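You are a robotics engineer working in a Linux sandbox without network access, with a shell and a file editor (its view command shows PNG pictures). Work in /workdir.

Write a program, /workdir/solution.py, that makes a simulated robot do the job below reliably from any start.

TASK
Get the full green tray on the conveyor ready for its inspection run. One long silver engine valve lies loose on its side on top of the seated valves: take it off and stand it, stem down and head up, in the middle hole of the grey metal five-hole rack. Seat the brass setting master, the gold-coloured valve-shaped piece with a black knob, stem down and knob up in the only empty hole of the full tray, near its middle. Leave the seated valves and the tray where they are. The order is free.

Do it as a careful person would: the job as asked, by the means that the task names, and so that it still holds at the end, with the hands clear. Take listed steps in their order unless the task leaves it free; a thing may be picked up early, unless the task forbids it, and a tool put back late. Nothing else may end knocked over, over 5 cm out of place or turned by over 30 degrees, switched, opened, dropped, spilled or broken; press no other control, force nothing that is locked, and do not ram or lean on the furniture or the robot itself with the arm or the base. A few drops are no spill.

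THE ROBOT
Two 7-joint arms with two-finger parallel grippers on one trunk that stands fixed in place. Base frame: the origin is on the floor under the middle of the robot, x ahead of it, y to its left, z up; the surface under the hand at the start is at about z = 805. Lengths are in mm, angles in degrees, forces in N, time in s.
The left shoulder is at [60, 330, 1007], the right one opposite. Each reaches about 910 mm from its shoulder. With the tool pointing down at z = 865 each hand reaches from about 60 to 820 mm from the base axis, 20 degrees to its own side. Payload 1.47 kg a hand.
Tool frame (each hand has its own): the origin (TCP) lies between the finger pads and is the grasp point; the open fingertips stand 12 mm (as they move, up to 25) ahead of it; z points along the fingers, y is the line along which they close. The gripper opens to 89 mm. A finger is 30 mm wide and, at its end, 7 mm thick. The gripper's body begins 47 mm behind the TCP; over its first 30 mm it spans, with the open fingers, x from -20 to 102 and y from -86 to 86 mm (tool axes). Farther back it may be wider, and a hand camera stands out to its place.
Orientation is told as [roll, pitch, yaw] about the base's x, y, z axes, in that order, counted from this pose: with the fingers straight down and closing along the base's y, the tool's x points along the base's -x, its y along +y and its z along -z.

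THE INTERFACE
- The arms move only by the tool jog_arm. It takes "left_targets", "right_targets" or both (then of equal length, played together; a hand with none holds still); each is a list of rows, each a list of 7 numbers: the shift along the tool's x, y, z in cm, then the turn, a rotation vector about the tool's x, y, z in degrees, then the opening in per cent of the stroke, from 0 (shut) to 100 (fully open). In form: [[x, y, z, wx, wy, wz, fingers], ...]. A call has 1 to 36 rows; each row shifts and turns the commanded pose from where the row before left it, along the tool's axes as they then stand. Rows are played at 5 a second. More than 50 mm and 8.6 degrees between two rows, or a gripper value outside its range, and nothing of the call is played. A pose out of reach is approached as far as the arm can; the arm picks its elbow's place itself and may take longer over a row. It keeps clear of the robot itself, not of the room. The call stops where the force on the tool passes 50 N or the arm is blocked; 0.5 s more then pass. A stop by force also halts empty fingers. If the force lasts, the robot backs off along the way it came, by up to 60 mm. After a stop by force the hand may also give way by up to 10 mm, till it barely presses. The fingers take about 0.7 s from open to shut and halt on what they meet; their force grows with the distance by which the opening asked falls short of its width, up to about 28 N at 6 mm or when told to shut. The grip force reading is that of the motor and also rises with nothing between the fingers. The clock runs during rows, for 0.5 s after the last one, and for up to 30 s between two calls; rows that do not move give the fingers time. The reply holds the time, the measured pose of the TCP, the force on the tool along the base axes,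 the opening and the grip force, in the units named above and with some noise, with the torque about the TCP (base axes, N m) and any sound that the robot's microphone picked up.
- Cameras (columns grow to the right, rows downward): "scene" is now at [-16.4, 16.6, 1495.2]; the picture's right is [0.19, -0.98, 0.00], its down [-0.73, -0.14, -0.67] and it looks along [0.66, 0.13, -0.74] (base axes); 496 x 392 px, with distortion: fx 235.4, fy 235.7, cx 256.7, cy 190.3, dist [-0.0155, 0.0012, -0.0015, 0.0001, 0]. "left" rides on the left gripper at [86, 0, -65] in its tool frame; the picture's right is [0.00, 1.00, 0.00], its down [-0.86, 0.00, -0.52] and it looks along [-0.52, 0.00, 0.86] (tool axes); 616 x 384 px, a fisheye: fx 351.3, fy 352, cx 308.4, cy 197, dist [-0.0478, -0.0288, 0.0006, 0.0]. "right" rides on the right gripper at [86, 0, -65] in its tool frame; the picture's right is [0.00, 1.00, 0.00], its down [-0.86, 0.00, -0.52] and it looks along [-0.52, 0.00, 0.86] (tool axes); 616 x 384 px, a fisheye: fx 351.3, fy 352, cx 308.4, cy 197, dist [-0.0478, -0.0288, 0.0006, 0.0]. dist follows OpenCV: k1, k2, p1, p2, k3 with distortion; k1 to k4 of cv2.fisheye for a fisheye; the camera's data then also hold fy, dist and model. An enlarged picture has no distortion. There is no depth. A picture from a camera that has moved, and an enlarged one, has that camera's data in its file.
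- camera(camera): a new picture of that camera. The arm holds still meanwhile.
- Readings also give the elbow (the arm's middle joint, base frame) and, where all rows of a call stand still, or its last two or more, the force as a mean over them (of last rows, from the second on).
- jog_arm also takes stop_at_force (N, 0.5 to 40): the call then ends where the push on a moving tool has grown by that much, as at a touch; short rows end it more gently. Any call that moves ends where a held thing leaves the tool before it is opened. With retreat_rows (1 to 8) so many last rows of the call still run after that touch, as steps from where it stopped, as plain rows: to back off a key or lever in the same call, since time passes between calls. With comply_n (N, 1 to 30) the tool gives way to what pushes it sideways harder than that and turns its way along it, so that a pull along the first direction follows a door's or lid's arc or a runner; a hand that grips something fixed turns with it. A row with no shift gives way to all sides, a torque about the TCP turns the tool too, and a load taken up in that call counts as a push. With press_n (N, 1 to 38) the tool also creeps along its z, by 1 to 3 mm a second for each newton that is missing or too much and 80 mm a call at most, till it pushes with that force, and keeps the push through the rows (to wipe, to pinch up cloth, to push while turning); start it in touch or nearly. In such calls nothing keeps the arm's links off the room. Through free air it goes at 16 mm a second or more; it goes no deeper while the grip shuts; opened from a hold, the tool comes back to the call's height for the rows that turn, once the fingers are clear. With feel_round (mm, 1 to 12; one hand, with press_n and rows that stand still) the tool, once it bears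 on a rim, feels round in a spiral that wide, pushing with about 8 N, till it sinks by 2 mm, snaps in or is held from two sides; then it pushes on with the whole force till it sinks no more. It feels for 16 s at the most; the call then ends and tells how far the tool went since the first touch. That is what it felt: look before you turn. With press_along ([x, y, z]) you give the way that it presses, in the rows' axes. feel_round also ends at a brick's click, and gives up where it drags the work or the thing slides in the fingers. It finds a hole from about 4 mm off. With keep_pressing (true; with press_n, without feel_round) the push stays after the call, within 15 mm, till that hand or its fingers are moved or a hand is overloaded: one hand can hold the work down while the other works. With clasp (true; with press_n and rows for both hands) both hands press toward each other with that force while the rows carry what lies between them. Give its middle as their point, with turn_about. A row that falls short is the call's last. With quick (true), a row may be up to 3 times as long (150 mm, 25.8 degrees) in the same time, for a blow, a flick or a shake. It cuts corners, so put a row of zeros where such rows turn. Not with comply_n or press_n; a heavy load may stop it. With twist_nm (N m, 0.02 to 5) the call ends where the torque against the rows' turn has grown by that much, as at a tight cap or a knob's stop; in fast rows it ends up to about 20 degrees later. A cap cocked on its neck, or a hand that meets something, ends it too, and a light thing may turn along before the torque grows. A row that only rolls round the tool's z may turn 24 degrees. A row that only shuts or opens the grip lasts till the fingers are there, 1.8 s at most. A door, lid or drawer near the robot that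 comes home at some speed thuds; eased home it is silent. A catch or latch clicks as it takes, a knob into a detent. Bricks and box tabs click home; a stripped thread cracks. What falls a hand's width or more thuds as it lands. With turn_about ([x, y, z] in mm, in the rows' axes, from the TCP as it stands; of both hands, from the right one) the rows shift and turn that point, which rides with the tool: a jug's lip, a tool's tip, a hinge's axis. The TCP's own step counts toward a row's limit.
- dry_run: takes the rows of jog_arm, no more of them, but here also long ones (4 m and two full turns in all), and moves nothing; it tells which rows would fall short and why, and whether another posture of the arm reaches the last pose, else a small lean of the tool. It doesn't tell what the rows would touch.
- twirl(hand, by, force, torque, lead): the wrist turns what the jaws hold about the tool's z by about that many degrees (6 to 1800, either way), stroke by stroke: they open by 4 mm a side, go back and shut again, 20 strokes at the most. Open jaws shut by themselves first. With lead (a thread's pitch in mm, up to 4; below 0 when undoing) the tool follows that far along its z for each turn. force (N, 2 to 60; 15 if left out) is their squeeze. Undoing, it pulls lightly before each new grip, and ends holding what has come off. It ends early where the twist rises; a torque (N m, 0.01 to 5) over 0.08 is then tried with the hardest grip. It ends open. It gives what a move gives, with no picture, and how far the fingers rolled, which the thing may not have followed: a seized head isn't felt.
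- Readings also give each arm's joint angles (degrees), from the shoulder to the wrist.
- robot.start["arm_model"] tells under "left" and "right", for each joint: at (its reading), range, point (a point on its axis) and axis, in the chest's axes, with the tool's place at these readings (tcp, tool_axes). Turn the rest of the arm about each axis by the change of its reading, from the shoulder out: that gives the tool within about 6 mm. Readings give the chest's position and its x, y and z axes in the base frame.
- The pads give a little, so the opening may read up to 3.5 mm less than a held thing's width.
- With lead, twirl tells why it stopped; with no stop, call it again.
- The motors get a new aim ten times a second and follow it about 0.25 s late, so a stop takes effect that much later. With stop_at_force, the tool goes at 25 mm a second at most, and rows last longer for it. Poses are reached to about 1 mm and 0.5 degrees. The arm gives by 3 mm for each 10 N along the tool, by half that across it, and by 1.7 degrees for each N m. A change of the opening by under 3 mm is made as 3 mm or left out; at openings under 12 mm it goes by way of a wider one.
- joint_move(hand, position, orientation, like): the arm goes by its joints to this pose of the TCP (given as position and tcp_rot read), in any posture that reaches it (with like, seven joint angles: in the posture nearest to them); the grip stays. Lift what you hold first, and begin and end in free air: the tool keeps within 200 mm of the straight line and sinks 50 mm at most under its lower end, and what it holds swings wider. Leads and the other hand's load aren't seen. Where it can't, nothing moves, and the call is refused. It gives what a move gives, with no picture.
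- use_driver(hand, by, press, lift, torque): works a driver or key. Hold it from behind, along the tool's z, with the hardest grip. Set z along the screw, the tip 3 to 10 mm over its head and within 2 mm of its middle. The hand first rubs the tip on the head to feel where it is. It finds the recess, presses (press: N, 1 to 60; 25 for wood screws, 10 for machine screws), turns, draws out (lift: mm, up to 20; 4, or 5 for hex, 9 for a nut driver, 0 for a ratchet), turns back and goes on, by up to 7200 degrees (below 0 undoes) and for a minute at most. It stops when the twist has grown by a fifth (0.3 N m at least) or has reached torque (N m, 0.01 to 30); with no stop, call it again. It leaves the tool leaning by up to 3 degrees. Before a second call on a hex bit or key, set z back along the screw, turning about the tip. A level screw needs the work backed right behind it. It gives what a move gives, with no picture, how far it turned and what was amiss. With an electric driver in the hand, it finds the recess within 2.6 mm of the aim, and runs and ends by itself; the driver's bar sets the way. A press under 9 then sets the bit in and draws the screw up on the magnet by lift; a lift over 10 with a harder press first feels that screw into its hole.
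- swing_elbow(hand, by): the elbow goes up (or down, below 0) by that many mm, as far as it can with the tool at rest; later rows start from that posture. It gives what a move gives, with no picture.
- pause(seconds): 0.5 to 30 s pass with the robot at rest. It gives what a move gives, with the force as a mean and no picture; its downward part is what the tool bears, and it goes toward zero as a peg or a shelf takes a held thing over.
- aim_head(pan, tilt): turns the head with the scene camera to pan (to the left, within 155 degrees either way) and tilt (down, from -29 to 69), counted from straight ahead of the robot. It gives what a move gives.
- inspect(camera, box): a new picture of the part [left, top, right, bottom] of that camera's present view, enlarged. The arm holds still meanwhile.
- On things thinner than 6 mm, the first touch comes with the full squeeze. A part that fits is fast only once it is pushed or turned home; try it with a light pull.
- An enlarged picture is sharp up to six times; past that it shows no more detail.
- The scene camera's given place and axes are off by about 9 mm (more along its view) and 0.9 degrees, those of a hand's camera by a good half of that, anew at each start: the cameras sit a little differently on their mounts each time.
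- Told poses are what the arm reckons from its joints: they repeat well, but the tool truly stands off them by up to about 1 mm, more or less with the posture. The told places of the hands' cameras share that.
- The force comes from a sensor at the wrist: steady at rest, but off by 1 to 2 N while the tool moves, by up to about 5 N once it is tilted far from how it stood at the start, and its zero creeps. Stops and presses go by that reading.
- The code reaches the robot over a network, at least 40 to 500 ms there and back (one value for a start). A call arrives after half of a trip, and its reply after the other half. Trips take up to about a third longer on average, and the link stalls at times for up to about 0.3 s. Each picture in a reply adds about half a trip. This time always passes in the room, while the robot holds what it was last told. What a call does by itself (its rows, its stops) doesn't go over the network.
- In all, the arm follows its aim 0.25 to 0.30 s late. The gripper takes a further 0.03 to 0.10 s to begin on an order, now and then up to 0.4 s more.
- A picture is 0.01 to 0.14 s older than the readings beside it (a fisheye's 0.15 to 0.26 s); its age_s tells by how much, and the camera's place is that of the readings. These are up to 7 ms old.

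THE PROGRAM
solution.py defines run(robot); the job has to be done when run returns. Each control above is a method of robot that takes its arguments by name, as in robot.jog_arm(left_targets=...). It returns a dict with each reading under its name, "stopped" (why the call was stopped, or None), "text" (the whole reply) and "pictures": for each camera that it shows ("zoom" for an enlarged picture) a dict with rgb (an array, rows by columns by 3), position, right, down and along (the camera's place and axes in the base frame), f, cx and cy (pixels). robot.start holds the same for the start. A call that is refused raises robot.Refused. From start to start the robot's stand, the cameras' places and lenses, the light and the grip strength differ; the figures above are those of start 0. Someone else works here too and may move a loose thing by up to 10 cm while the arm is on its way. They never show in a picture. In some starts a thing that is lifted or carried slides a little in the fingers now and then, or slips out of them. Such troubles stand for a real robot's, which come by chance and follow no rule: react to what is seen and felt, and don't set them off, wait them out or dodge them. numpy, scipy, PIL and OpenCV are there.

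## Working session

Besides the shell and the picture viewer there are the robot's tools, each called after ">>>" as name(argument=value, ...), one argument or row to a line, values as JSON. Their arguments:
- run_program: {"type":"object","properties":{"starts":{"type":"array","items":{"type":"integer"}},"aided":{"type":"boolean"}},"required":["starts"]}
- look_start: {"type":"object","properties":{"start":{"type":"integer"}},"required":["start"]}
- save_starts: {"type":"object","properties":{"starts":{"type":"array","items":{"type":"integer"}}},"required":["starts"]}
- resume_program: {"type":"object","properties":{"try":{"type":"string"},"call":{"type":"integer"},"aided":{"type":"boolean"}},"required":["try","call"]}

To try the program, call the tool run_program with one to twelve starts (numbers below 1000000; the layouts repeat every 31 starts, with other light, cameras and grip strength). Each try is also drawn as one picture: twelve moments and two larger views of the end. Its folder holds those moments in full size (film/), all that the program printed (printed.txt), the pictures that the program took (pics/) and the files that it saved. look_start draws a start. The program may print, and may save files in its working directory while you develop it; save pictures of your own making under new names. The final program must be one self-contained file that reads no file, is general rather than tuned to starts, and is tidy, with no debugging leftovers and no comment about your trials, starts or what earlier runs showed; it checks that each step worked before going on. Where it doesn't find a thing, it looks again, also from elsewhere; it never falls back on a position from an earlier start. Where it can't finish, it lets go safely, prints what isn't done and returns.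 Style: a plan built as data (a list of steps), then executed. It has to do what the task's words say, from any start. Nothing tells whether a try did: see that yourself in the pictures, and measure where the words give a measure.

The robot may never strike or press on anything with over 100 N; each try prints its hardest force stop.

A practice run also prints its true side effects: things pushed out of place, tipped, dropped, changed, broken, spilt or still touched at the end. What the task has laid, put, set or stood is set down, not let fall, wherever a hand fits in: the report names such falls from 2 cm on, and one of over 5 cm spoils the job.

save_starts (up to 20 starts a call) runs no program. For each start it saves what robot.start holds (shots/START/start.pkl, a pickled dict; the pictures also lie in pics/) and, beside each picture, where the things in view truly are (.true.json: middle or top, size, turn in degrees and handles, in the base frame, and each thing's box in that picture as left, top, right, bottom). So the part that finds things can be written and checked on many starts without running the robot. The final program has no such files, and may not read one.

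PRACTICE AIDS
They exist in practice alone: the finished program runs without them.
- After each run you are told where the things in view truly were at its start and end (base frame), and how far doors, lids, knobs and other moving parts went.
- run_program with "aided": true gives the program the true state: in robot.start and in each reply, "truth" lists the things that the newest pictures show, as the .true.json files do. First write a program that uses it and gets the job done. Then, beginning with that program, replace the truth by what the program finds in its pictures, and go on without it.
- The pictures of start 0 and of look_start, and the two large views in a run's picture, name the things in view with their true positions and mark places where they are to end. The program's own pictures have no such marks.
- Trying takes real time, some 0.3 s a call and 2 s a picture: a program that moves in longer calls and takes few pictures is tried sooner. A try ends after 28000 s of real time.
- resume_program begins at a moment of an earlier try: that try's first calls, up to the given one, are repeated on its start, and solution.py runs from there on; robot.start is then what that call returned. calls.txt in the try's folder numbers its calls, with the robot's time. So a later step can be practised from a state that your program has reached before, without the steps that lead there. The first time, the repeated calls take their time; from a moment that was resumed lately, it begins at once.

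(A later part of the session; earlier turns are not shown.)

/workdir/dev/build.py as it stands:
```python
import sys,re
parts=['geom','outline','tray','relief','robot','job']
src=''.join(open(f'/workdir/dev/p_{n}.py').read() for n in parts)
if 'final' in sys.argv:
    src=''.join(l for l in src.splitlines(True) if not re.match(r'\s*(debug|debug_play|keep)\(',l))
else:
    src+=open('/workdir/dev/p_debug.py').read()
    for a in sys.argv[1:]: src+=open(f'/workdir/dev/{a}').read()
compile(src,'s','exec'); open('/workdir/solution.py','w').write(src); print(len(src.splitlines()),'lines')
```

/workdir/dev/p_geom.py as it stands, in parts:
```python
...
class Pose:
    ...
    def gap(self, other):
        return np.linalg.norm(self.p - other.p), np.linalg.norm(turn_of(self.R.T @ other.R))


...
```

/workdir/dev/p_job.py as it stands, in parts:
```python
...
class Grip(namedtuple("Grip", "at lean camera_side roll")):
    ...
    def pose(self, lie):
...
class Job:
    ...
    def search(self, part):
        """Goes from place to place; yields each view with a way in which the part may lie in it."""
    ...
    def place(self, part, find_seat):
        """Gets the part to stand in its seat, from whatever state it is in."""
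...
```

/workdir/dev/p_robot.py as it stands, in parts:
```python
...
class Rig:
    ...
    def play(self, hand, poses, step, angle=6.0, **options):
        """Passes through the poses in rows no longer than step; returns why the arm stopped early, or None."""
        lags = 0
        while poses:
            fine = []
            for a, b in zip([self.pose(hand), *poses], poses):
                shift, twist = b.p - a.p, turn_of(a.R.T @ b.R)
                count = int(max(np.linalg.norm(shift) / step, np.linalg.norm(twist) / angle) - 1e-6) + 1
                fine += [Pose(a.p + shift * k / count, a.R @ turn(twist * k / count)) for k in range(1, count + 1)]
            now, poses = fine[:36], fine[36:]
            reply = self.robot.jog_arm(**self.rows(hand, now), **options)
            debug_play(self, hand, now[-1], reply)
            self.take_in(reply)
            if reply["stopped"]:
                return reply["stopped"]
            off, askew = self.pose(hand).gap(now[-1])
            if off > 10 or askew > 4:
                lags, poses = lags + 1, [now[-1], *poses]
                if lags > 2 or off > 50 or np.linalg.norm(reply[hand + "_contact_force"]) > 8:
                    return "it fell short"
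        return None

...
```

```bash
cd /workdir/dev; sed -n 331,640p p_job.py; cat p_debug.py x_drop.py x_probe.py util.py dbg.sh brief.sh t25.py
```

```text
                self.last_seen[part] = lie.middle
                return lie
        raise Trouble(f"the {part.name} is not in sight")

    def find_rest(self):
        """Finds a bare place on the bench where a part can lie, head to the right, and be gripped anew."""
        room = np.outer(np.arange(-130, 61, 5.0), level(90))
        for place in by_distance(self.bench_places()[:5], [0, 0, 0]):
            if not self.look(WORKER, place, 350, UP):
                continue
            view = self.rig.picture(WORKER)
            clutter = Clutter(view, place)
            middles = [p for p in level_grid(place, 80, 10.0).reshape(-1, 3)
                       if all(view.shows(p + room + [side, 0, 0]).all() for side in (-50, 0, 50))]
            scores = [min(clutter.distance(p + room).min(), 60) - np.abs(p - place) @ [0.2, 0.1, 0] for p in middles]
            debug("barest", len(middles), scores and max(scores), scores and middles[int(np.argmax(scores))])
            if middles and max(scores) > 38:
                self.rest = middles[int(np.argmax(scores))]
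                return
        raise Trouble("the bench has no bare place")

    def find_gap(self):
        """Finds the barest lane across the row of controls in front of the tray."""
        lanes, (front, right, _), left = [], self.tray.low, self.tray.high[1]
        for place in np.linspace([front - 135, right + 70, BENCH_Z + 35], [front - 135, left - 70, BENCH_Z + 35], 3):
            if self.look(WORKER, place, 350, UP):
                view = self.rig.picture(WORKER)
                edges = Clutter(view, place).edges.data
                across = edges[np.abs(edges[:, 0] - place[0]) < 30, 1]
                for y in np.clip(place[1] + np.arange(-70, 71, 5), right + 20, left - 20):
                    if view.shows(level_grid([place[0], y, place[2]], 45, 15)).all():
                        lanes.append((np.exp(-((across - y) / 40) ** 2).sum(), y))
        self.gap = min(lanes)[1] if lanes else None
        debug("barest lane", self.gap, np.array(lanes)[::8].round().tolist())

    # ---- handling

    def good_grips(self, lie, grips, clutter, worst=45.0):
        """Those of the grips that hold well, are within reach and stay clear enough, the easiest first."""
        options = []
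        for grip in grips:
            pose = grip.pose(lie)
            reach = stretch(WORKER, pose)
            clearance = pose.to_base(HAND_CORNERS)[:, 2].min() - top_under(lie)
            if reach < FULL_REACH and grip.bite(lie) >= 6 and clearance > 12:
                risk = clutter.in_the_way(pose, grip.opening) if clutter else 0.0
                risk += sum(10 / (1 + pose.gap(miss)[0] / 8 + pose.gap(miss)[1] / 30) for miss in self.misses)
                effort = abs(grip.at - lie.part.hold) / 30 + abs(grip.lean) / 15 + abs(grip.roll) / 6
                effort += (grip.camera_side < 0) + max(0, reach - EASY_REACH) / 5
                options.append((effort + 2 * risk, risk, grip))
        debug("grips", [(round(float(c), 1), round(float(k), 1), tuple(s)) for c, k, s in sorted(options)[:4]])
        return [grip for _, risk, grip in sorted(options) if risk < worst][:20]

    def hover(self, lie, grips):
        """Goes to just short of the first of these grips that the arm reaches, and returns it; or None."""
        for grip in grips:
            pose = grip.pose(lie)
            if self.rig.travel(WORKER, pose.shifted(-70 * pose.R[:, 2]), self.floor(WORKER, pose), then=[pose]):
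                return grip
        return None

    def pick(self, lie, grips):
        """Picks the part up with one of these grips; says whether the arm reached any."""
        rig, part = self.rig, lie.part
        grip = self.hover(lie, grips)
        if grips and not lie.is_steep and (not grip or rig.wrist_is_flipped(WORKER)):
            self.park(WORKER)
            grip = self.hover(lie, grips)
        if not grip:
            return False
        seen, fit = lie.refined([rig.close_up(WORKER, lie.ends, 20)], UP, [6, 0.2, 6, 0.2, 6])
        debug("hover", tuple(grip), seen.face, seen.tip, fit)
        if fit < 0.3 or np.linalg.norm(seen.face - lie.face) > 7:
            raise Trouble(f"the {part.name} is no longer where it was seen")
        self.close_on(Lie(part, seen.face - 0.7 * np.dot(seen.face - lie.face, seen.axis) * seen.axis, seen.axis), grip)
        return True

    def close_on(self, lie, grip):
        rig, pose = self.rig, grip.pose(lie)
        ahead = pose.R[:, 2]
        rig.set_fingers(grip.opening)
        self.misses.append(pose)
        if rig.feel(pose.shifted(-9 * ahead), 5.0, 4.0):
            raise Trouble("the fingers met something on the way down")
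        if rig.feel(pose, 1.5, 4.0):
            rig.move(WORKER, [rig.pose(WORKER).shifted(-1.5 * ahead)])
        rig.set_fingers(0.0)
        width = rig.opening(WORKER)
        if not grip.width - 4.2 < width < grip.width + 1.8:
            rig.set_fingers(max(grip.opening, width + 6))
            raise Trouble(f"the fingers shut to {width} mm, not on the {lie.part.name}")
        held = lie.within(rig.pose(WORKER))
        debug("held", held.face, held.axis)
        rig.held, self.misses = Lie(lie.part, held.face * [1, 0, 1], held.axis * [1, 0, 1]), []
        rig.move(WORKER, [rig.pose(WORKER).shifted(-60 * lie.axis if lie.is_steep else 15 * (UP - ahead))], 10.0)

    def withdraw(self):
        """Takes the empty hand back along its fingers, as far as the arm allows, and opens it."""
        rig = self.rig
        rig.play(WORKER, [rig.pose(WORKER).shifted(10 * UP - 70 * rig.pose(WORKER).R[:, 2])], 15.0)
        rig.set_fingers(STROKE)

    def let_go(self):
        rig = self.rig
        self.last_seen[rig.held.part], rig.held = rig.held.carried_by(rig.pose(WORKER)).middle, None
        rig.set_fingers(OPEN_TO_LEAVE)
        self.withdraw()

    def carry(self, goal, then):
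        """Takes the held part to the goal: low over the open bench, and not over the controls if it can."""
        rig, front = self.rig, self.tray.low[0]

        def floor(x):
            return np.interp(x - front, [-260, -130], [BENCH_Z + RACK_HEIGHT + 25, OVER_TRAY])

        start, end = (rig.held.carried_by(pose).middle[0] - front for pose in (rig.pose(WORKER), goal))
        if rig.pose(WORKER).gap(goal)[0] < 30:
            return rig.travel(WORKER, goal, BENCH_Z, [then])
        if self.gap is not None and (start > -40) != (end > -40):
            lane = [np.array([front + x, self.gap, BENCH_Z]) for x in ((40, -240) if start > end else (-240, 40))]
            if rig.travel(WORKER, goal, floor, [then], lane):
                return True
        return rig.travel(WORKER, goal, floor, [then])

    def lay_down(self):
        rig = self.rig
        self.park(WATCHER)
        for _ in range(2):
            for heading in (90, 70, 110, 45, 135):
                lie = rig.held.part.lying(self.rest, heading)
                R = Pose.leaning(self.rest, heading if rig.held.axis[0] < 0 else heading + 180).R
                goal = pose_to_hold(rig.held, lie.tip, lie.axis, R)
                if self.carry(goal.shifted(20 * UP), then=goal):
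                    rig.feel(goal.shifted(-2 * UP), 1.5, 3.0)
                    return self.let_go()
            self.park(WORKER)
        raise Trouble("the bare place on the bench is out of reach")

    def take(self, part, lie=None):
        """Gets the part into a grip in which it can be stood upright, by way of the bench if need be."""
        rig = self.rig
        for _ in range(4):
            if rig.held and can_stand_up(rig.held):
                return
            if rig.held:
                lie = self.lay_down()
            lie, clutter = lie or self.find(part), None
            at_rest = np.abs(lie.ends - part.lying(self.rest, 90).ends).max() < 30
            if not at_rest and lie.face[2] < TRAY_Z - 5 and self.look(WORKER, lie.middle, 330, UP):
                clutter = Clutter(rig.picture(WORKER), at_height(lie.middle, top_under(lie)), but=lie)
            if lie.is_steep and self.pick(lie, self.good_grips(lie, steep_grips(part), None)):
                continue
            if self.pick(lie, self.good_grips(lie, upright_grips(part), clutter, 3.0)):
                continue
            if not self.pick(lie, self.good_grips(lie, carrying_grips(part), clutter)):
                raise Trouble(f"the {part.name} cannot be reached safely")
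        raise Trouble(f"the {part.name} cannot be gripped so as to stand it up")

    def bring_over(self, seat):
        """Carries the held part to stand upright over the seat; returns the bearing from which to watch it."""
        self.park(WATCHER)
        outward = heading_of(seat.mouth - SHOULDER[WORKER])
        for heading in (min(outward, -35), outward - 10, outward + 15, outward - 25):
            R = Pose.leaning(seat.mouth, heading + 180, 58, heading).R
            over, home = (pose_to_hold(self.rig.held, seat.mouth + h * UP, -UP, R) for h in (25, -seat.depth))
            if self.carry(over, then=home):
                return heading - 90 if seat.mouth[2] > BENCH_Z + 100 else heading + 80
        self.lay_down()
        raise Trouble("the hole is out of reach with this grip")

    def line_up(self, seat, bearing):
        """Watches the held part and the seat, and moves the part till it is upright right over the mouth."""
        rig, part = self.rig, self.rig.held.part
        for _ in range(4):
            views = self.view_pair(WATCHER, np.vstack([seat.centres, seat.mouth + (30 + part.length) * UP]), bearing)
            if not seat.confirm(views):
                raise Trouble("the hole is no longer where it was seen")
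            tool, hidden = rig.pose(WORKER), (-30, -1) if part.knob else (22, 58)
            for spans in ([12, 3, 8, 3, 12], [30, 4, 30, 4, 55]):
                lie, fit = rig.held.carried_by(tool).refined(views, tool.R[:, 1], spans, hidden)
                debug("in hand", lie.face, lie.tip, fit, "was", rig.held.carried_by(tool).face, rig.held.carried_by(tool).tip)
                if fit > 0.42:
                    break
            else:
                raise Trouble(f"the {part.name} does not show clearly in the fingers")
            rig.held = lie.within(tool)
            if not can_stand_up(rig.held):
                raise Trouble(f"the {part.name} has turned in the fingers")
            over = pose_to_hold(rig.held, seat.mouth + 15 * UP, -UP, tool.R)
            rig.settle(over)
            if np.linalg.norm((lie.tip - seat.mouth)[:2]) < 4 and angle_between(lie.axis, -UP) < 3:
                return over
        raise Trouble(f"the {part.name} does not stay lined up with its hole")

    def insert(self, seat):
        rig, part = self.rig, self.rig.held.part
        over = self.line_up(seat, self.bring_over(seat))
        home = over.shifted(-(15 + seat.depth) * UP)
        if not rig.feel(home.shifted(7 * UP), 3.0, 5.0):
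            rig.feel(home.shifted(-1 * UP), 1.0, 3.0)
        short = rig.pose(WORKER).p[2] - home.p[2]
        debug("short", short)
        if short > 12:
            rig.move(WORKER, [over], 10.0)
            raise Trouble(f"the {part.name} stuck {short:.0f} mm short of its seat")
        self.let_go()

    def seen_standing(self, part):
        """The part, if it is seen upright and all the way down in its seat or in one like it; or None."""
        self.park(WATCHER)
        self.rig.set_fingers(STROKE)
        seat = self.seats[part]
        proud = part.length - seat.depth
        points = np.vstack([seat.centres, seat.mouth + (proud + part.knob) * UP])
        views = self.view_pair(WORKER, points, heading_of(SHOULDER[WORKER] - seat.mouth))
        if not seat.confirm(views):
            raise Trouble("the hole is no longer where it was seen")
        for mouth in [seat.mouth] if part.brass else by_distance(seat.centres, seat.mouth):
            lie, fit = Lie(part, mouth + proud * UP, -UP).refined(
                views, level(0), [8, 2 + proud / 7, 2 + proud / 7, 3, 3], (proud + 2, 200))
            debug("stands", part.name, lie.face, lie.tip, fit)
            if fit > 0.28 and abs(lie.face[2] - mouth[2] - proud) < 6:
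                return lie
        return None

    def place(self, part, find_seat):
        """Gets the part to stand in its seat, from whatever state it is in."""
        rig, seat, lie = self.rig, self.seats.get(part), None
        if rig.held and rig.held.part is not part:
            self.lay_down()
        if not seat or seat.in_doubt:
            seat = self.seats[part] = find_seat(self, seat)
        if not rig.held and part in self.last_seen and np.linalg.norm((self.last_seen[part] - seat.mouth)[:2]) < 150:
            lie = self.seen_standing(part)
        if not seat.holds(lie):
            self.take(part, lie)
            self.insert(seat)
            if not seat.holds(self.seen_standing(part)):
                raise Trouble(f"the {part.name} is not seen standing in its hole")

    def recover(self):
        """After a trouble: notes where a part fell, and takes an empty hand back from whatever it is near."""
        rig = self.rig
        if rig.lost:
            self.last_seen[rig.lost.part], rig.lost = rig.lost.middle, None
        if not rig.held and rig.fingers[WORKER] < STROKE:
            rig.set_fingers(max(rig.fingers[WORKER], 12.0))
            self.withdraw()
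            self.park(WORKER)

    def finish(self):
        if self.rig.held:
            self.lay_down()
        self.clear_hands()


def by_distance(places, point):
    return sorted(places, key=lambda place: np.linalg.norm((place - point)[:2]))


Step = namedtuple("Step", "aim action arguments tries vital")

STAND_VALVE = Step("stand the loose valve in the rack's middle hole", Job.place, (VALVE, Job.find_rack), 6, False)
SEAT_MASTER = Step("seat the brass master in the tray's empty hole", Job.place, (MASTER, Job.find_hole), 6, False)
PLAN = [
    Step("find the tray", Job.survey, (), 3, True),
    Step("calibrate the right camera", Job.calibrate, (WATCHER,), 3, True),
    Step("calibrate the left camera", Job.calibrate, (WORKER,), 3, True),
    Step("look the bench over", Job.record_bench, (), 3, True),
    Step("find a bare place on the bench", Job.find_rest, (), 3, True),
    Step("look for a way round the controls", Job.find_gap, (), 3, True),
    STAND_VALVE,
    SEAT_MASTER,
    STAND_VALVE._replace(tries=3),      # only a look, if it still stands
    Step("move the hands clear", Job.finish, (), 3, False),
]


def attempt(job, step):
    """Tries a step till it works or its tries are used up; says whether it worked."""
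    used = 0
    while used < step.tries:
        try:
            job.recover()
            step.action(job, *step.arguments)
            return True
        except (Trouble, job.rig.robot.Refused) as trouble:
            print(f"Trying to {step.aim}: {trouble}.")
            debug("TROUBLE", step.aim, trouble)
            used += 0.25 if isinstance(trouble, Slip) else 1
    return False


def run(robot):
    job, done = Job(robot), {step.aim: False for step in PLAN}
    for step in PLAN:
        done[step.aim] = attempt(job, step)
        if step.vital and not done[step.aim]:
            break
    undone = [aim for aim in done if not done[aim]]
    print("Not done: " + "; ".join(undone) + "." if undone else "Done.")


import pickle
np.set_printoptions(precision=2, suppress=True, linewidth=200)
LOG = []
def debug(*a):
    with open("debug.txt", "a") as f:
        print(*[round(float(x), 2) if isinstance(x, (float, np.floating)) else x for x in a], file=f)
def keep(kind, camera, reply, rig):
    import sys
    names, f = [], sys._getframe(2)
    while f and len(names) < 4:
        names.append(f.f_code.co_name); f = f.f_back
    LOG.append(dict(kind=kind, camera=camera, pic=list(reply["pictures"].values())[0], truth=reply.get("truth"), mount=rig.mount[camera].copy(),
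                    reading={k: v for k, v in rig.reading.items() if k not in ("pictures", "truth", "arm_model")}, by=names))
    debug("pic", len(LOG), kind, camera, names[0], [(t["name"][0], *[round(v) for v in t["centre"]], round(t["yaw"]), t["tilt"]) for t in reply.get("truth") or [] if t["name"] in ("long engine valve", "brass setting master", "valve sample rack")])
    pickle.dump(LOG[-1], open("log%03d.pkl" % len(LOG), "wb"))
def sound(reading):
    return [l for l in reading["text"].splitlines() if "sound" in l.lower() or "heard" in l.lower() or "thud" in l.lower()] or ""
def debug_play(rig, hand, goal, r):
    import sys
    f = sys._getframe(1)
    while f.f_code.co_name in ("play", "play_with_drops", "move", "travel", "feel", "set_fingers"):
        f = f.f_back
    debug("play", r["time_s"], f.f_code.co_name, hand[0], goal.p.round(1), "off", (np.array(r[hand + "_position"]) - goal.p).round(1), "J", np.round(r[hand + "_joint angles"]).astype(int), "ez", round(r[hand + "_elbow"][2]), "F", r[hand + "_contact_force"], "open", r["left_opening"], r["stopped"] or "", sound(r), [l for l in r["text"].splitlines() if not l.startswith(("left_", "right_", "time_s", "chest", "head pan", "left joints", "right joints", "stopped", "heard"))] or "")

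_play = Rig.play
DROPS = {}
def play_with_drops(self, hand, poses, step, angle=6.0, **options):
    if not DROPS:
        DROPS["rng"] = np.random.default_rng(int(self.robot.start["pictures"]["scene"]["rgb"].astype(int).sum()))
        DROPS["left"] = dict(N_DROPS)
    if hand == WORKER and self.held and not options and len(poses) > 4:
        rng, part = DROPS["rng"], self.held.part
        fine = []
        for a, b in zip([self.pose(hand), *poses], poses):
            shift, twist = b.p - a.p, turn_of(a.R.T @ b.R)
            count = int(max(np.linalg.norm(shift) / step, np.linalg.norm(twist) / angle) - 1e-6) + 1
            fine += [Pose(a.p + shift * k / count, a.R @ turn(twist * k / count)) for k in range(1, count + 1)]
        mids = np.array([self.held.carried_by(p).middle for p in fine])
        front = JOB[0].tray.low[0]
        kind = "master" if part is MASTER else "rack" if can_stand_up(self.held) else "valve"
        if DROPS["left"][kind] and len(fine) > 10:
            DROPS["left"][kind] -= 1
            k = int(rng.integers(2, len(fine) - 1))
            if k > 30:
                _play(self, hand, fine[:k - 8], step * 1.2, angle * 1.2)
                fine, mids, k = fine[k - 8:], mids[k - 8:], 8
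            rows = self.rows(hand, fine[:k + 2])["left_targets"]
            for r in rows[k:]: r[6] = 30.0
            self.robot.jog_arm(left_targets=rows)
            debug("FORCED DROP", part.name, mids[k], self.held.carried_by(fine[k]).axis)
            print("forced drop", part.name[0], mids[k].round())
            self.take_in(self.robot.jog_arm(left_targets=[[0, 0, 0, 0, 0, 0, 0]] * 5))
    return _play(self, hand, poses, step, angle, **options)
Rig.play = play_with_drops
JOB = []
_init = Job.__init__
def init(self, robot):
    _init(self, robot); JOB.append(self)
Job.__init__ = init
N_DROPS = dict(valve=1, rack=1, master=1)

def run(robot):
    import glob
    job = Job(robot); rig = job.rig
    L = [pickle.load(open(f, "rb")) for f in sorted(glob.glob("/workdir/runs/020_start0/log0[012]*.pkl"))]
    print(len(L))
    rig.mount["left"] = L[20]["mount"]
    class T: low = np.array([679., -24, 929])
    job.tray = T
    for place in ([543, 352, 842], [560, 60, 860], [350, -250, 815]):
        place = np.array(place, float)
        for way in (UP, *[slanted(b, 22) for b in (0, 90, 180, 270)]):
            if job.look(WORKER, place, 330, way, 10):
                rig.picture(WORKER)
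            else:
                print("no", place, way)
import glob,pickle,sys,os,numpy as np,cv2
from PIL import Image
def load(run):
    d=glob.glob(f'/workdir/runs/{run}*')[0]
    return [pickle.load(open(f,'rb')) for f in sorted(glob.glob(d+'/log*.pkl'))]
def show(ims,cols=3,w=None,out='/workdir/pics/s.png'):
    ims=[np.clip(i,0,255).astype(np.uint8) for i in ims]
    ims=[Image.fromarray(i).convert('RGB') for i in ims]
    if w: ims=[i.resize((w,int(i.height*w/i.width)),Image.LANCZOS) for i in ims]
    cw=max(i.width for i in ims); rows=[ims[i:i+cols] for i in range(0,len(ims),cols)]
    W=Image.new('RGB',(cw*min(cols,len(ims)),sum(max(i.height for i in r) for r in rows))); y=0
    for r in rows:
        for k,i in enumerate(r): W.paste(i,(k*cw,y))
        y+=max(i.height for i in r)
    W.save(out)
np.set_printoptions(precision=2,suppress=True,linewidth=200)
def overlay(v,P,gain=1.4,col=(255,0,0),K=1):
    im=np.clip(v.rgb*float(gain),0,255).astype(np.uint8).copy()
    if K>1: im=cv2.resize(im,None,fx=K,fy=K,interpolation=cv2.INTER_CUBIC)
    for p in v.project(P.reshape(-1,3)):
        if np.abs(p).max()<3000: cv2.circle(im,tuple(((p+.5)*K-.5).round().astype(int).tolist()),2,col,-1)
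    return im
def lie_pts(l,v): return l.part.outline(l.face[None],l.axis[None],v.eye.p)[0]
def lib(g):
    exec(''.join(open(f'/workdir/dev/p_{n}.py').read() for n in('geom','outline','tray','relief','robot','job')),g)
    g['debug']=lambda *a: print(*[round(float(x), 2) if isinstance(x, (float, np.floating)) else x for x in a]); g['keep']=lambda *a:None
#!/bin/bash
# usage: dbg.sh run [from-pattern] [n]
f=$(ls -d /workdir/runs/$1* | head -1)/debug.txt
awk -v p="${2:-.}" 'f||$0~p{f=1;print}' $f | grep -v "every row is in reach" | sed -e 's/left hand would fall short://; s/right hand would fall short://; s/  */ /g; s/\[ /[/g; s/array//g; s/np.float64//g' | cut -c1-${W:-190} | head -${3:-150}
#!/bin/bash
# key lines of runs
for d in /workdir/runs/$1*; do echo "== $(basename $d)"; grep -E "${2:-^(barest|found|grips|held|short|stands|TROUBLE|FORCED|in hand|hover)|held thing left}" $d/debug.txt | sed -e 's/  */ /g; s/\[ /[/g; s/ J \[[^]]*\] ez [0-9]*//; s/stopped in row/row/; s/(left hand): the//; s/np.float64//g; s/\.0\b//g' | cut -c1-${W:-140}; done
from util import *
lib(globals())
import time
from t24 import col
L=load('021_start0'); V=[View(e['pic'],e['mount']) for e in L]
ims=[]
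lies=[Lie(MASTER,[554.38,324.46,865.82],np.array([522.29,398.52,806.79])-[554.38,324.46,865.82]),VALVE.lying(np.array([470.,60,805]),90),VALVE.lying(np.array([370.,-250,805]),90)]
for k,lie in enumerate(lies):
    vs=V[5*k:5*k+5]; t=time.time(); r=Relief(vs,lie); print(time.time()-t)
    ims+= [vs[0].sample(level_grid(at_height(lie.middle,850),210,1.0))*1.4, col(r.tops)]
show([cv2.resize(np.clip(i,0,255).astype(np.uint8),(500,500),interpolation=cv2.INTER_NEAREST) for i in ims[::2]+ims[1::2]],3)
```

```bash
cd /workdir/dev; mkdir -p old4; cp p_*.py old4/
python3 - <<'E'
import re
s=open('p_job.py').read()
s=s.replace("except (Trouble, job.rig.robot.Refused) as trouble:","except (Trouble, job.rig.robot.Refused, ValueError, IndexError) as trouble:")
s=s.replace("np.clip(place[1] + np.arange(-70, 71, 5), right + 20, left - 20)","np.clip(place[1] + np.arange(-70, 71, 5), right + 20, left)")
open('p_job.py','w').write(s)
s=open('p_robot.py').read()
s=s.replace('''            off, askew = self.pose(hand).gap(now[-1])
''','''            if not options and np.linalg.norm(reply[hand + "_contact_force"]) > max(14, before + 3):
                return "it presses on something"
            off, askew = self.pose(hand).gap(now[-1])
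''').replace('''            now, poses = fine[:36], fine[36:]
''','''            now, poses = fine[:36], fine[36:]
            before = np.linalg.norm(self.reading[hand + "_contact_force"])
''')
open('p_robot.py','w').write(s)
E
grep -h "^play" /workdir/runs/01[89]*/debug.txt /workdir/runs/020*/debug.txt | python3 -c "
import sys,re,numpy as np
F=[]
for l in sys.stdin:
    m=re.search(r' F \[([^]]*)\]',l)
    if m: F.append(np.linalg.norm([float(x) for x in m.group(1).split(',')]))
print(len(F),np.percentile(F,[50,90,99,99.5,100]), np.sort(F)[-15:].round(1))"
sed -i "s/parts=\['geom','outline','tray','relief','robot','job'\]/parts=['geom','outline','tray']+(['relief'] if 'Relief(' in open('\/workdir\/dev\/p_job.py').read() else [])+['robot','job']/" build.py; python3 build.py final
```

```text
1165 [ 0.59160798  1.06770783  1.97630632  3.3182409  14.0346001 ] [ 1.8  1.8  1.9  2.1  2.5  2.7  2.9  3.2  3.3  3.6  3.6  4.   4.5 11.7
 14. ]
1420 lines
```

```bash
cd /workdir/dev; sed -i 's/> max(14, before + 3)/> max(9, before + 3)/' p_robot.py; python3 build.py final
```

```text
1420 lines
```

>>> run_program(
  starts=[101,102,103,104,105,106],
)

```text
start 101: the program ran to its end; ended at 491 s after 250 calls; force stops 0; side effects: none; picture: runs/022_start101/film.png
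truly, at the start (base frame, mm): long engine valve middle [720.0, -5.0, 938.0], turned 180.0 degrees; third rack hole top [265.0, -325.0, 813.0], turned 0.0 degrees; brass setting master middle [310.0, 170.0, 814.0], turned 0.0 degrees; gauge power button middle [405.0, -227.0, 857.0], slid to -0.0 (shut 0.0, open 4.0); conveyor emergency stop middle [522.0, -100.0, 893.0], slid to 0.0 (shut 0.0, open 8.0); gauge set button middle [405.0, -273.0, 857.0], slid to -0.0 (shut 0.0, open 4.0); power switch middle [528.0, -40.0, 872.0], turned to 90.0 degrees (shut 0.0, open 90.0); leak tester flap middle [523.0, -410.0, 1016.0], turned to 100.0 degrees (shut 0.0, open 100.0); tray clamp switch middle [528.0, 15.0, 872.0], turned to 0.0 degrees (shut 0.0, open 90.0); valve sample rack middle [265.0, -325.0, 826.0], turned 0.0 degrees; engine valve middle [629.0, -53.0, 882.0], turned 0.0 degrees; outfeed in button middle [528.0, 155.0, 865.0], slid to -0.0 (shut 0.0, open 4.0); infeed out button middle [528.0, 200.0, 865.0], slid to -0.0 (shut 0.0, open 4.0); outfeed out button middle [528.0, 110.0, 865.0], slid to -0.0 (shut 0.0, open 4.0); infeed in button middle [528.0, 245.0, 865.0], slid to -0.0 (shut 0.0, open 4.0); engine valve middle [652.0, -76.0, 882.0], turned 0.0 degrees
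truly, at the end (base frame, mm): long engine valve middle [261.0, -324.0, 868.0], turned 62.0 degrees; third rack hole top [265.0, -325.0, 813.0], turned 0.0 degrees; brass setting master middle [770.0, 88.0, 891.0], turned 61.0 degrees; leak tester flap middle [523.0, -410.0, 1016.0], turned to 100.0 degrees (shut 0.0, open 100.0); reject bin middle [280.0, -600.0, 835.0], turned 2.0 degrees; first clamp rod middle [546.0, 437.0, 874.0], slid to -0.0 (shut 0.0, open 32.0); leak test button middle [395.0, -440.0, 851.0], slid to -0.0 (shut 0.0, open 4.0); magnetic lifter middle [363.0, -504.0, 814.0], turned 80.0 degrees; rework bin middle [280.0, -720.0, 835.0], turned -3.0 degrees; infeed in button middle [528.0, 245.0, 865.0], slid to -0.0 (shut 0.0, open 4.0); engine valve middle [629.0, 370.0, 882.0], turned 0.0 degrees; air lever middle [500.0, -590.0, 871.0], turned to 90.0 degrees (shut 0.0, open 90.0); engine valve middle [629.0, 323.0, 882.0], turned 0.0 degrees; valve sample rack middle [265.0, -325.0, 826.0], turned 0.0 degrees; infeed out button middle [528.0, 200.0, 865.0], slid to -0.0 (shut 0.0, open 4.0); engine valve middle [652.0, 347.0, 882.0], turned 0.0 degrees
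truly, parts that move: gauge power button slides from 0 (shut) to 4 (open) mm: -0 at the start, -0 to -0 on the way, -0 at the end; conveyor emergency stop slides from 0 (shut) to 8 (open) mm: 0 at the start, 0 to 0 on the way, 0 at the end; gauge set button slides from 0 (shut) to 4 (open) mm: -0 at the start, -0 to -0 on the way, -0 at the end; power switch turns from 0 (shut) to 90 (open) degrees: 90 at the start, 90 to 90 on the way, 90 at the end; leak tester flap turns from 0 (shut) to 100 (open) degrees: 100 at the start, 100 to 100 on the way, 100 at the end; tray clamp switch turns from 0 (shut) to 90 (open) degrees: 0 at the start, 0 to 0 on the way, 0 at the end; outfeed in button slides from 0 (shut) to 4 (open) mm: -0 at the start, -0 to -0 on the way, -0 at the end; infeed out button slides from 0 (shut) to 4 (open) mm: -0 at the start, -0 to -0 on the way, -0 at the end
Done.

start 102: the program ran to its end; ended at 480 s after 248 calls; force stops 0; side effects: none; picture: runs/022_start102/film.png
truly, at the start (base frame, mm): long engine valve middle [770.0, -5.0, 938.0], turned 180.0 degrees; third rack hole top [315.0, -325.0, 813.0], turned 0.0 degrees; brass setting master middle [360.0, 170.0, 814.0], turned 0.0 degrees; outfeed in button middle [578.0, 155.0, 865.0], slid to -0.0 (shut 0.0, open 4.0); infeed out button middle [578.0, 200.0, 865.0], slid to -0.0 (shut 0.0, open 4.0); gauge power button middle [455.0, -227.0, 857.0], slid to -0.0 (shut 0.0, open 4.0); outfeed out button middle [578.0, 110.0, 865.0], slid to -0.0 (shut 0.0, open 4.0); infeed in button middle [578.0, 245.0, 865.0], slid to -0.0 (shut 0.0, open 4.0); gauge set button middle [455.0, -273.0, 857.0], slid to -0.0 (shut 0.0, open 4.0); belt stop button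 middle [578.0, 65.0, 865.0], slid to -0.0 (shut 0.0, open 4.0); leak tester flap middle [573.0, -410.0, 1016.0], turned to 100.0 degrees (shut 0.0, open 100.0); tray clamp switch middle [578.0, 15.0, 872.0], turned to 0.0 degrees (shut 0.0, open 90.0); conveyor emergency stop middle [572.0, -100.0, 893.0], slid to 0.0 (shut 0.0, open 8.0); valve sample rack middle [315.0, -325.0, 826.0], turned 0.0 degrees; engine valve middle [679.0, 182.0, 882.0], turned 0.0 degrees; engine valve middle [679.0, 135.0, 882.0], turned 0.0 degrees
truly, at the end (base frame, mm): long engine valve middle [319.0, -328.0, 868.0], turned 54.0 degrees; third rack hole top [315.0, -325.0, 813.0], turned 0.0 degrees; brass setting master middle [820.0, 88.0, 891.0], turned 56.0 degrees; reject bin middle [330.0, -600.0, 835.0], turned 2.0 degrees; first clamp rod middle [596.0, 437.0, 874.0], slid to -0.0 (shut 0.0, open 32.0); leak test button middle [445.0, -440.0, 851.0], slid to -0.0 (shut 0.0, open 4.0); leak tester flap middle [573.0, -410.0, 1016.0], turned to 100.0 degrees (shut 0.0, open 100.0); magnetic lifter middle [413.0, -504.0, 814.0], turned 80.0 degrees; rework bin middle [330.0, -720.0, 835.0], turned -3.0 degrees; valve sample rack middle [315.0, -325.0, 826.0], turned 0.0 degrees; infeed in button middle [578.0, 245.0, 865.0], slid to -0.0 (shut 0.0, open 4.0); air lever middle [550.0, -590.0, 871.0], turned to 90.0 degrees (shut 0.0, open 90.0); engine valve middle [679.0, 370.0, 882.0], turned 0.0 degrees; infeed out button middle [578.0, 200.0, 865.0], slid to -0.0 (shut 0.0, open 4.0); engine valve middle [679.0, 323.0, 882.0], turned 0.0 degrees; engine valve middle [679.0, 276.0, 882.0], turned 0.0 degrees
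truly, parts that move: outfeed in button slides from 0 (shut) to 4 (open) mm: -0 at the start, -0 to -0 on the way, -0 at the end; infeed out button slides from 0 (shut) to 4 (open) mm: -0 at the start, -0 to -0 on the way, -0 at the end; gauge power button slides from 0 (shut) to 4 (open) mm: -0 at the start, -0 to -0 on the way, -0 at the end; outfeed out button slides from 0 (shut) to 4 (open) mm: -0 at the start, -0 to -0 on the way, -0 at the end; infeed in button slides from 0 (shut) to 4 (open) mm: -0 at the start, -0 to -0 on the way, -0 at the end; gauge set button slides from 0 (shut) to 4 (open) mm: -0 at the start, -0 to -0 on the way, -0 at the end; belt stop button slides from 0 (shut) to 4 (open) mm: -0 at the start, -0 to -0 on the way, -0 at the end; leak tester flap turns from 0 (shut) to 100 (open) degrees: 100 at the start, 100 to 100 on the way, 100 at the end
Done.

start 103: the program ran to its end; ended at 536 s after 247 calls; force stops 0; side effects: none; picture: runs/022_start103/film.png
truly, at the start (base frame, mm): long engine valve middle [720.0, -5.0, 938.0], turned 180.0 degrees; third rack hole top [265.0, -325.0, 813.0], turned 0.0 degrees; brass setting master middle [310.0, 170.0, 814.0], turned 0.0 degrees; gauge power button middle [405.0, -227.0, 857.0], slid to -0.0 (shut 0.0, open 4.0); conveyor emergency stop middle [522.0, -100.0, 893.0], slid to 0.0 (shut 0.0, open 8.0); gauge set button middle [405.0, -273.0, 857.0], slid to -0.0 (shut 0.0, open 4.0); leak tester flap middle [523.0, -410.0, 1016.0], turned to 100.0 degrees (shut 0.0, open 100.0); power switch middle [528.0, -40.0, 872.0], turned to 90.0 degrees (shut 0.0, open 90.0); tray clamp switch middle [528.0, 15.0, 872.0], turned to 0.0 degrees (shut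 0.0, open 90.0); outfeed in button middle [528.0, 155.0, 865.0], slid to -0.0 (shut 0.0, open 4.0); outfeed out button middle [528.0, 110.0, 865.0], slid to -0.0 (shut 0.0, open 4.0); infeed out button middle [528.0, 200.0, 865.0], slid to -0.0 (shut 0.0, open 4.0); engine valve middle [629.0, -53.0, 882.0], turned 0.0 degrees; valve sample rack middle [265.0, -325.0, 826.0], turned 0.0 degrees; belt stop button middle [528.0, 65.0, 865.0], slid to -0.0 (shut 0.0, open 4.0); infeed in button middle [528.0, 245.0, 865.0], slid to -0.0 (shut 0.0, open 4.0)
truly, at the end (base frame, mm): long engine valve middle [262.0, -321.0, 868.0], turned 143.0 degrees; third rack hole top [265.0, -325.0, 813.0], turned 0.0 degrees; brass setting master middle [769.0, 89.0, 891.0], turned 58.0 degrees; leak tester flap middle [523.0, -410.0, 1016.0], turned to 100.0 degrees (shut 0.0, open 100.0); reject bin middle [280.0, -600.0, 835.0], turned 2.0 degrees; first clamp rod middle [546.0, 437.0, 874.0], slid to -0.0 (shut 0.0, open 32.0); leak test button middle [395.0, -440.0, 851.0], slid to -0.0 (shut 0.0, open 4.0); magnetic lifter middle [363.0, -504.0, 814.0], turned 80.0 degrees; rework bin middle [280.0, -720.0, 835.0], turned -3.0 degrees; infeed in button middle [528.0, 245.0, 865.0], slid to -0.0 (shut 0.0, open 4.0); engine valve middle [629.0, 370.0, 882.0], turned 0.0 degrees; air lever middle [500.0, -590.0, 871.0], turned to 90.0 degrees (shut 0.0, open 90.0); engine valve middle [629.0, 323.0, 882.0], turned 0.0 degrees; valve sample rack middle [265.0, -325.0, 826.0], turned 0.0 degrees; infeed out button middle [528.0, 200.0, 865.0], slid to -0.0 (shut 0.0, open 4.0); engine valve middle [652.0, 347.0, 882.0], turned 0.0 degrees
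truly, parts that move: gauge power button slides from 0 (shut) to 4 (open) mm: -0 at the start, -0 to -0 on the way, -0 at the end; conveyor emergency stop slides from 0 (shut) to 8 (open) mm: 0 at the start, 0 to 0 on the way, 0 at the end; gauge set button slides from 0 (shut) to 4 (open) mm: -0 at the start, -0 to -0 on the way, -0 at the end; leak tester flap turns from 0 (shut) to 100 (open) degrees: 100 at the start, 100 to 100 on the way, 100 at the end; power switch turns from 0 (shut) to 90 (open) degrees: 90 at the start, 90 to 90 on the way, 90 at the end; tray clamp switch turns from 0 (shut) to 90 (open) degrees: 0 at the start, 0 to 0 on the way, 0 at the end; outfeed in button slides from 0 (shut) to 4 (open) mm: -0 at the start, -0 to -0 on the way, -0 at the end; outfeed out button slides from 0 (shut) to 4 (open) mm: -0 at the start, -0 to -0 on the way, -0 at the end
Done.

start 104: the program ran to its end; ended at 481 s after 262 calls; force stops 0; side effects: none; picture: runs/022_start104/film.png
truly, at the start (base frame, mm): long engine valve middle [770.0, -5.0, 938.0], turned 180.0 degrees; third rack hole top [315.0, -325.0, 813.0], turned 0.0 degrees; brass setting master middle [360.0, 170.0, 814.0], turned 0.0 degrees; gauge power button middle [455.0, -227.0, 857.0], slid to -0.0 (shut 0.0, open 4.0); gauge set button middle [455.0, -273.0, 857.0], slid to -0.0 (shut 0.0, open 4.0); outfeed in button middle [578.0, 155.0, 865.0], slid to -0.0 (shut 0.0, open 4.0); outfeed out button middle [578.0, 110.0, 865.0], slid to -0.0 (shut 0.0, open 4.0); leak tester flap middle [573.0, -410.0, 1016.0], turned to 100.0 degrees (shut 0.0, open 100.0); infeed out button middle [578.0, 200.0, 865.0], slid to -0.0 (shut 0.0, open 4.0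); belt stop button middle [578.0, 65.0, 865.0], slid to -0.0 (shut 0.0, open 4.0); valve sample rack middle [315.0, -325.0, 826.0], turned 0.0 degrees; tray clamp switch middle [578.0, 15.0, 872.0], turned to 0.0 degrees (shut 0.0, open 90.0); infeed in button middle [578.0, 245.0, 865.0], slid to -0.0 (shut 0.0, open 4.0); conveyor emergency stop middle [572.0, -100.0, 893.0], slid to 0.0 (shut 0.0, open 8.0); power switch middle [578.0, -40.0, 872.0], turned to 90.0 degrees (shut 0.0, open 90.0); engine valve middle [679.0, 135.0, 882.0], turned 0.0 degrees
truly, at the end (base frame, mm): long engine valve middle [313.0, -321.0, 868.0], turned 102.0 degrees; third rack hole top [315.0, -325.0, 813.0], turned 0.0 degrees; brass setting master middle [819.0, 88.0, 891.0], turned 57.0 degrees; reject bin middle [330.0, -600.0, 835.0], turned 2.0 degrees; first clamp rod middle [596.0, 437.0, 874.0], slid to -0.0 (shut 0.0, open 32.0); leak test button middle [445.0, -440.0, 851.0], slid to -0.0 (shut 0.0, open 4.0); leak tester flap middle [573.0, -410.0, 1016.0], turned to 100.0 degrees (shut 0.0, open 100.0); magnetic lifter middle [413.0, -504.0, 814.0], turned 80.0 degrees; rework bin middle [330.0, -720.0, 835.0], turned -3.0 degrees; valve sample rack middle [315.0, -325.0, 826.0], turned 0.0 degrees; infeed in button middle [578.0, 245.0, 865.0], slid to -0.0 (shut 0.0, open 4.0); air lever middle [550.0, -590.0, 871.0], turned to 90.0 degrees (shut 0.0, open 90.0); engine valve middle [679.0, 370.0, 882.0], turned 0.0 degrees; infeed out button middle [578.0, 200.0, 865.0], slid to -0.0 (shut 0.0, open 4.0); engine valve middle [679.0, 323.0, 882.0], turned 0.0 degrees; engine valve middle [679.0, 276.0, 882.0], turned 0.0 degrees
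truly, parts that move: gauge power button slides from 0 (shut) to 4 (open) mm: -0 at the start, -0 to -0 on the way, -0 at the end; gauge set button slides from 0 (shut) to 4 (open) mm: -0 at the start, -0 to -0 on the way, -0 at the end; outfeed in button slides from 0 (shut) to 4 (open) mm: -0 at the start, -0 to -0 on the way, -0 at the end; outfeed out button slides from 0 (shut) to 4 (open) mm: -0 at the start, -0 to -0 on the way, -0 at the end; leak tester flap turns from 0 (shut) to 100 (open) degrees: 100 at the start, 100 to 100 on the way, 100 at the end; infeed out button slides from 0 (shut) to 4 (open) mm: -0 at the start, -0 to -0 on the way, -0 at the end; belt stop button slides from 0 (shut) to 4 (open) mm: -0 at the start, -0 to -0 on the way, -0 at the end; tray clamp switch turns from 0 (shut) to 90 (open) degrees: 0 at the start, 0 to 0 on the way, 0 at the end
Done.

start 105: the program ran to its end; ended at 560 s after 291 calls; force stops 0; side effects: none; picture: runs/022_start105/film.png
truly, at the start (base frame, mm): long engine valve middle [720.0, -5.0, 938.0], turned 180.0 degrees; third rack hole top [265.0, -325.0, 813.0], turned 0.0 degrees; brass setting master middle [310.0, 170.0, 814.0], turned 0.0 degrees; gauge power button middle [405.0, -227.0, 857.0], slid to -0.0 (shut 0.0, open 4.0); gauge set button middle [405.0, -273.0, 857.0], slid to -0.0 (shut 0.0, open 4.0); conveyor emergency stop middle [522.0, -100.0, 893.0], slid to 0.0 (shut 0.0, open 8.0); leak tester flap middle [523.0, -410.0, 1016.0], turned to 100.0 degrees (shut 0.0, open 100.0); outfeed out button middle [528.0, 110.0, 865.0], slid to -0.0 (shut 0.0, open 4.0); outfeed in button middle [528.0, 155.0, 865.0], slid to -0.0 (shut 0.0, open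 4.0); belt stop button middle [528.0, 65.0, 865.0], slid to -0.0 (shut 0.0, open 4.0); power switch middle [528.0, -40.0, 872.0], turned to 90.0 degrees (shut 0.0, open 90.0); tray clamp switch middle [528.0, 15.0, 872.0], turned to 0.0 degrees (shut 0.0, open 90.0); infeed out button middle [528.0, 200.0, 865.0], slid to -0.0 (shut 0.0, open 4.0); valve sample rack middle [265.0, -325.0, 826.0], turned 0.0 degrees; infeed in button middle [528.0, 245.0, 865.0], slid to -0.0 (shut 0.0, open 4.0); engine valve middle [629.0, 135.0, 882.0], turned 0.0 degrees
truly, at the end (base frame, mm): long engine valve middle [268.0, -326.0, 868.0], turned 112.0 degrees; third rack hole top [265.0, -325.0, 813.0], turned 0.0 degrees; brass setting master middle [770.0, 88.0, 891.0], turned 61.0 degrees; leak tester flap middle [523.0, -410.0, 1016.0], turned to 100.0 degrees (shut 0.0, open 100.0); reject bin middle [280.0, -600.0, 835.0], turned 2.0 degrees; first clamp rod middle [546.0, 437.0, 874.0], slid to -0.0 (shut 0.0, open 32.0); leak test button middle [395.0, -440.0, 851.0], slid to -0.0 (shut 0.0, open 4.0); magnetic lifter middle [363.0, -504.0, 814.0], turned 80.0 degrees; rework bin middle [280.0, -720.0, 835.0], turned -3.0 degrees; infeed in button middle [528.0, 245.0, 865.0], slid to -0.0 (shut 0.0, open 4.0); engine valve middle [629.0, 370.0, 882.0], turned 0.0 degrees; air lever middle [500.0, -590.0, 871.0], turned to 90.0 degrees (shut 0.0, open 90.0); engine valve middle [629.0, 323.0, 882.0], turned 0.0 degrees; valve sample rack middle [265.0, -325.0, 826.0], turned 0.0 degrees; infeed out button middle [528.0, 200.0, 865.0], slid to -0.0 (shut 0.0, open 4.0); engine valve middle [652.0, 347.0, 882.0], turned 0.0 degrees
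truly, parts that move: gauge power button slides from 0 (shut) to 4 (open) mm: -0 at the start, -0 to -0 on the way, -0 at the end; gauge set button slides from 0 (shut) to 4 (open) mm: -0 at the start, -0 to -0 on the way, -0 at the end; conveyor emergency stop slides from 0 (shut) to 8 (open) mm: 0 at the start, 0 to 0 on the way, 0 at the end; leak tester flap turns from 0 (shut) to 100 (open) degrees: 100 at the start, 100 to 100 on the way, 100 at the end; outfeed out button slides from 0 (shut) to 4 (open) mm: -0 at the start, -0 to -0 on the way, -0 at the end; outfeed in button slides from 0 (shut) to 4 (open) mm: -0 at the start, -0 to -0 on the way, -0 at the end; belt stop button slides from 0 (shut) to 4 (open) mm: -0 at the start, -0 to -0 on the way, -0 at the end; power switch turns from 0 (shut) to 90 (open) degrees: 90 at the start, 90 to 90 on the way, 90 at the end
Trying to stand the loose valve in the rack's middle hole: the long valve slipped out of the fingers.
Trying to stand the loose valve in the rack's middle hole: the long valve slipped out of the fingers.
Done.

start 106: the program ran to its end; ended at 494 s after 250 calls; force stops 0; side effects: none; picture: runs/022_start106/film.png
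truly, at the start (base frame, mm): long engine valve middle [720.0, -5.0, 938.0], turned 180.0 degrees; third rack hole top [265.0, -325.0, 813.0], turned 0.0 degrees; brass setting master middle [310.0, 170.0, 814.0], turned 0.0 degrees; gauge power button middle [405.0, -227.0, 857.0], slid to -0.0 (shut 0.0, open 4.0); gauge set button middle [405.0, -273.0, 857.0], slid to -0.0 (shut 0.0, open 4.0); conveyor emergency stop middle [522.0, -100.0, 893.0], slid to 0.0 (shut 0.0, open 8.0); leak tester flap middle [523.0, -410.0, 1016.0], turned to 100.0 degrees (shut 0.0, open 100.0); power switch middle [528.0, -40.0, 872.0], turned to 90.0 degrees (shut 0.0, open 90.0); outfeed in button middle [528.0, 155.0, 865.0], slid to -0.0 (shut 0.0, open 4.0); outfeed out button middle [528.0, 110.0, 865.0], slid to -0.0 (shut 0.0, open 4.0); infeed out button middle [528.0, 200.0, 865.0], slid to -0.0 (shut 0.0, open 4.0); belt stop button middle [528.0, 65.0, 865.0], slid to -0.0 (shut 0.0, open 4.0); tray clamp switch middle [528.0, 15.0, 872.0], turned to 0.0 degrees (shut 0.0, open 90.0); infeed in button middle [528.0, 245.0, 865.0], slid to -0.0 (shut 0.0, open 4.0); valve sample rack middle [265.0, -325.0, 826.0], turned 0.0 degrees; engine valve middle [629.0, 135.0, 882.0], turned 0.0 degrees
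truly, at the end (base frame, mm): long engine valve middle [268.0, -321.0, 868.0], turned 29.0 degrees; third rack hole top [265.0, -325.0, 813.0], turned 0.0 degrees; brass setting master middle [768.0, 88.0, 891.0], turned 57.0 degrees; leak tester flap middle [523.0, -410.0, 1016.0], turned to 100.0 degrees (shut 0.0, open 100.0); reject bin middle [280.0, -600.0, 835.0], turned 2.0 degrees; first clamp rod middle [546.0, 437.0, 874.0], slid to -0.0 (shut 0.0, open 32.0); leak test button middle [395.0, -440.0, 851.0], slid to -0.0 (shut 0.0, open 4.0); magnetic lifter middle [363.0, -504.0, 814.0], turned 80.0 degrees; rework bin middle [280.0, -720.0, 835.0], turned -3.0 degrees; infeed in button middle [528.0, 245.0, 865.0], slid to -0.0 (shut 0.0, open 4.0); engine valve middle [629.0, 370.0, 882.0], turned 0.0 degrees; air lever middle [500.0, -590.0, 871.0], turned to 90.0 degrees (shut 0.0, open 90.0); engine valve middle [629.0, 323.0, 882.0], turned 0.0 degrees; valve sample rack middle [265.0, -325.0, 826.0], turned 0.0 degrees; infeed out button middle [528.0, 200.0, 865.0], slid to -0.0 (shut 0.0, open 4.0); engine valve middle [652.0, 347.0, 882.0], turned 0.0 degrees
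truly, parts that move: gauge power button slides from 0 (shut) to 4 (open) mm: -0 at the start, -0 to -0 on the way, -0 at the end; gauge set button slides from 0 (shut) to 4 (open) mm: -0 at the start, -0 to -0 on the way, -0 at the end; conveyor emergency stop slides from 0 (shut) to 8 (open) mm: 0 at the start, 0 to 0 on the way, 0 at the end; leak tester flap turns from 0 (shut) to 100 (open) degrees: 100 at the start, 100 to 100 on the way, 100 at the end; power switch turns from 0 (shut) to 90 (open) degrees: 90 at the start, 90 to 90 on the way, 90 at the end; outfeed in button slides from 0 (shut) to 4 (open) mm: -0 at the start, -0 to -0 on the way, -0 at the end; outfeed out button slides from 0 (shut) to 4 (open) mm: -0 at the start, -0 to -0 on the way, -0 at the end; infeed out button slides from 0 (shut) to 4 (open) mm: -0 at the start, -0 to -0 on the way, -0 at the end
Done.
```

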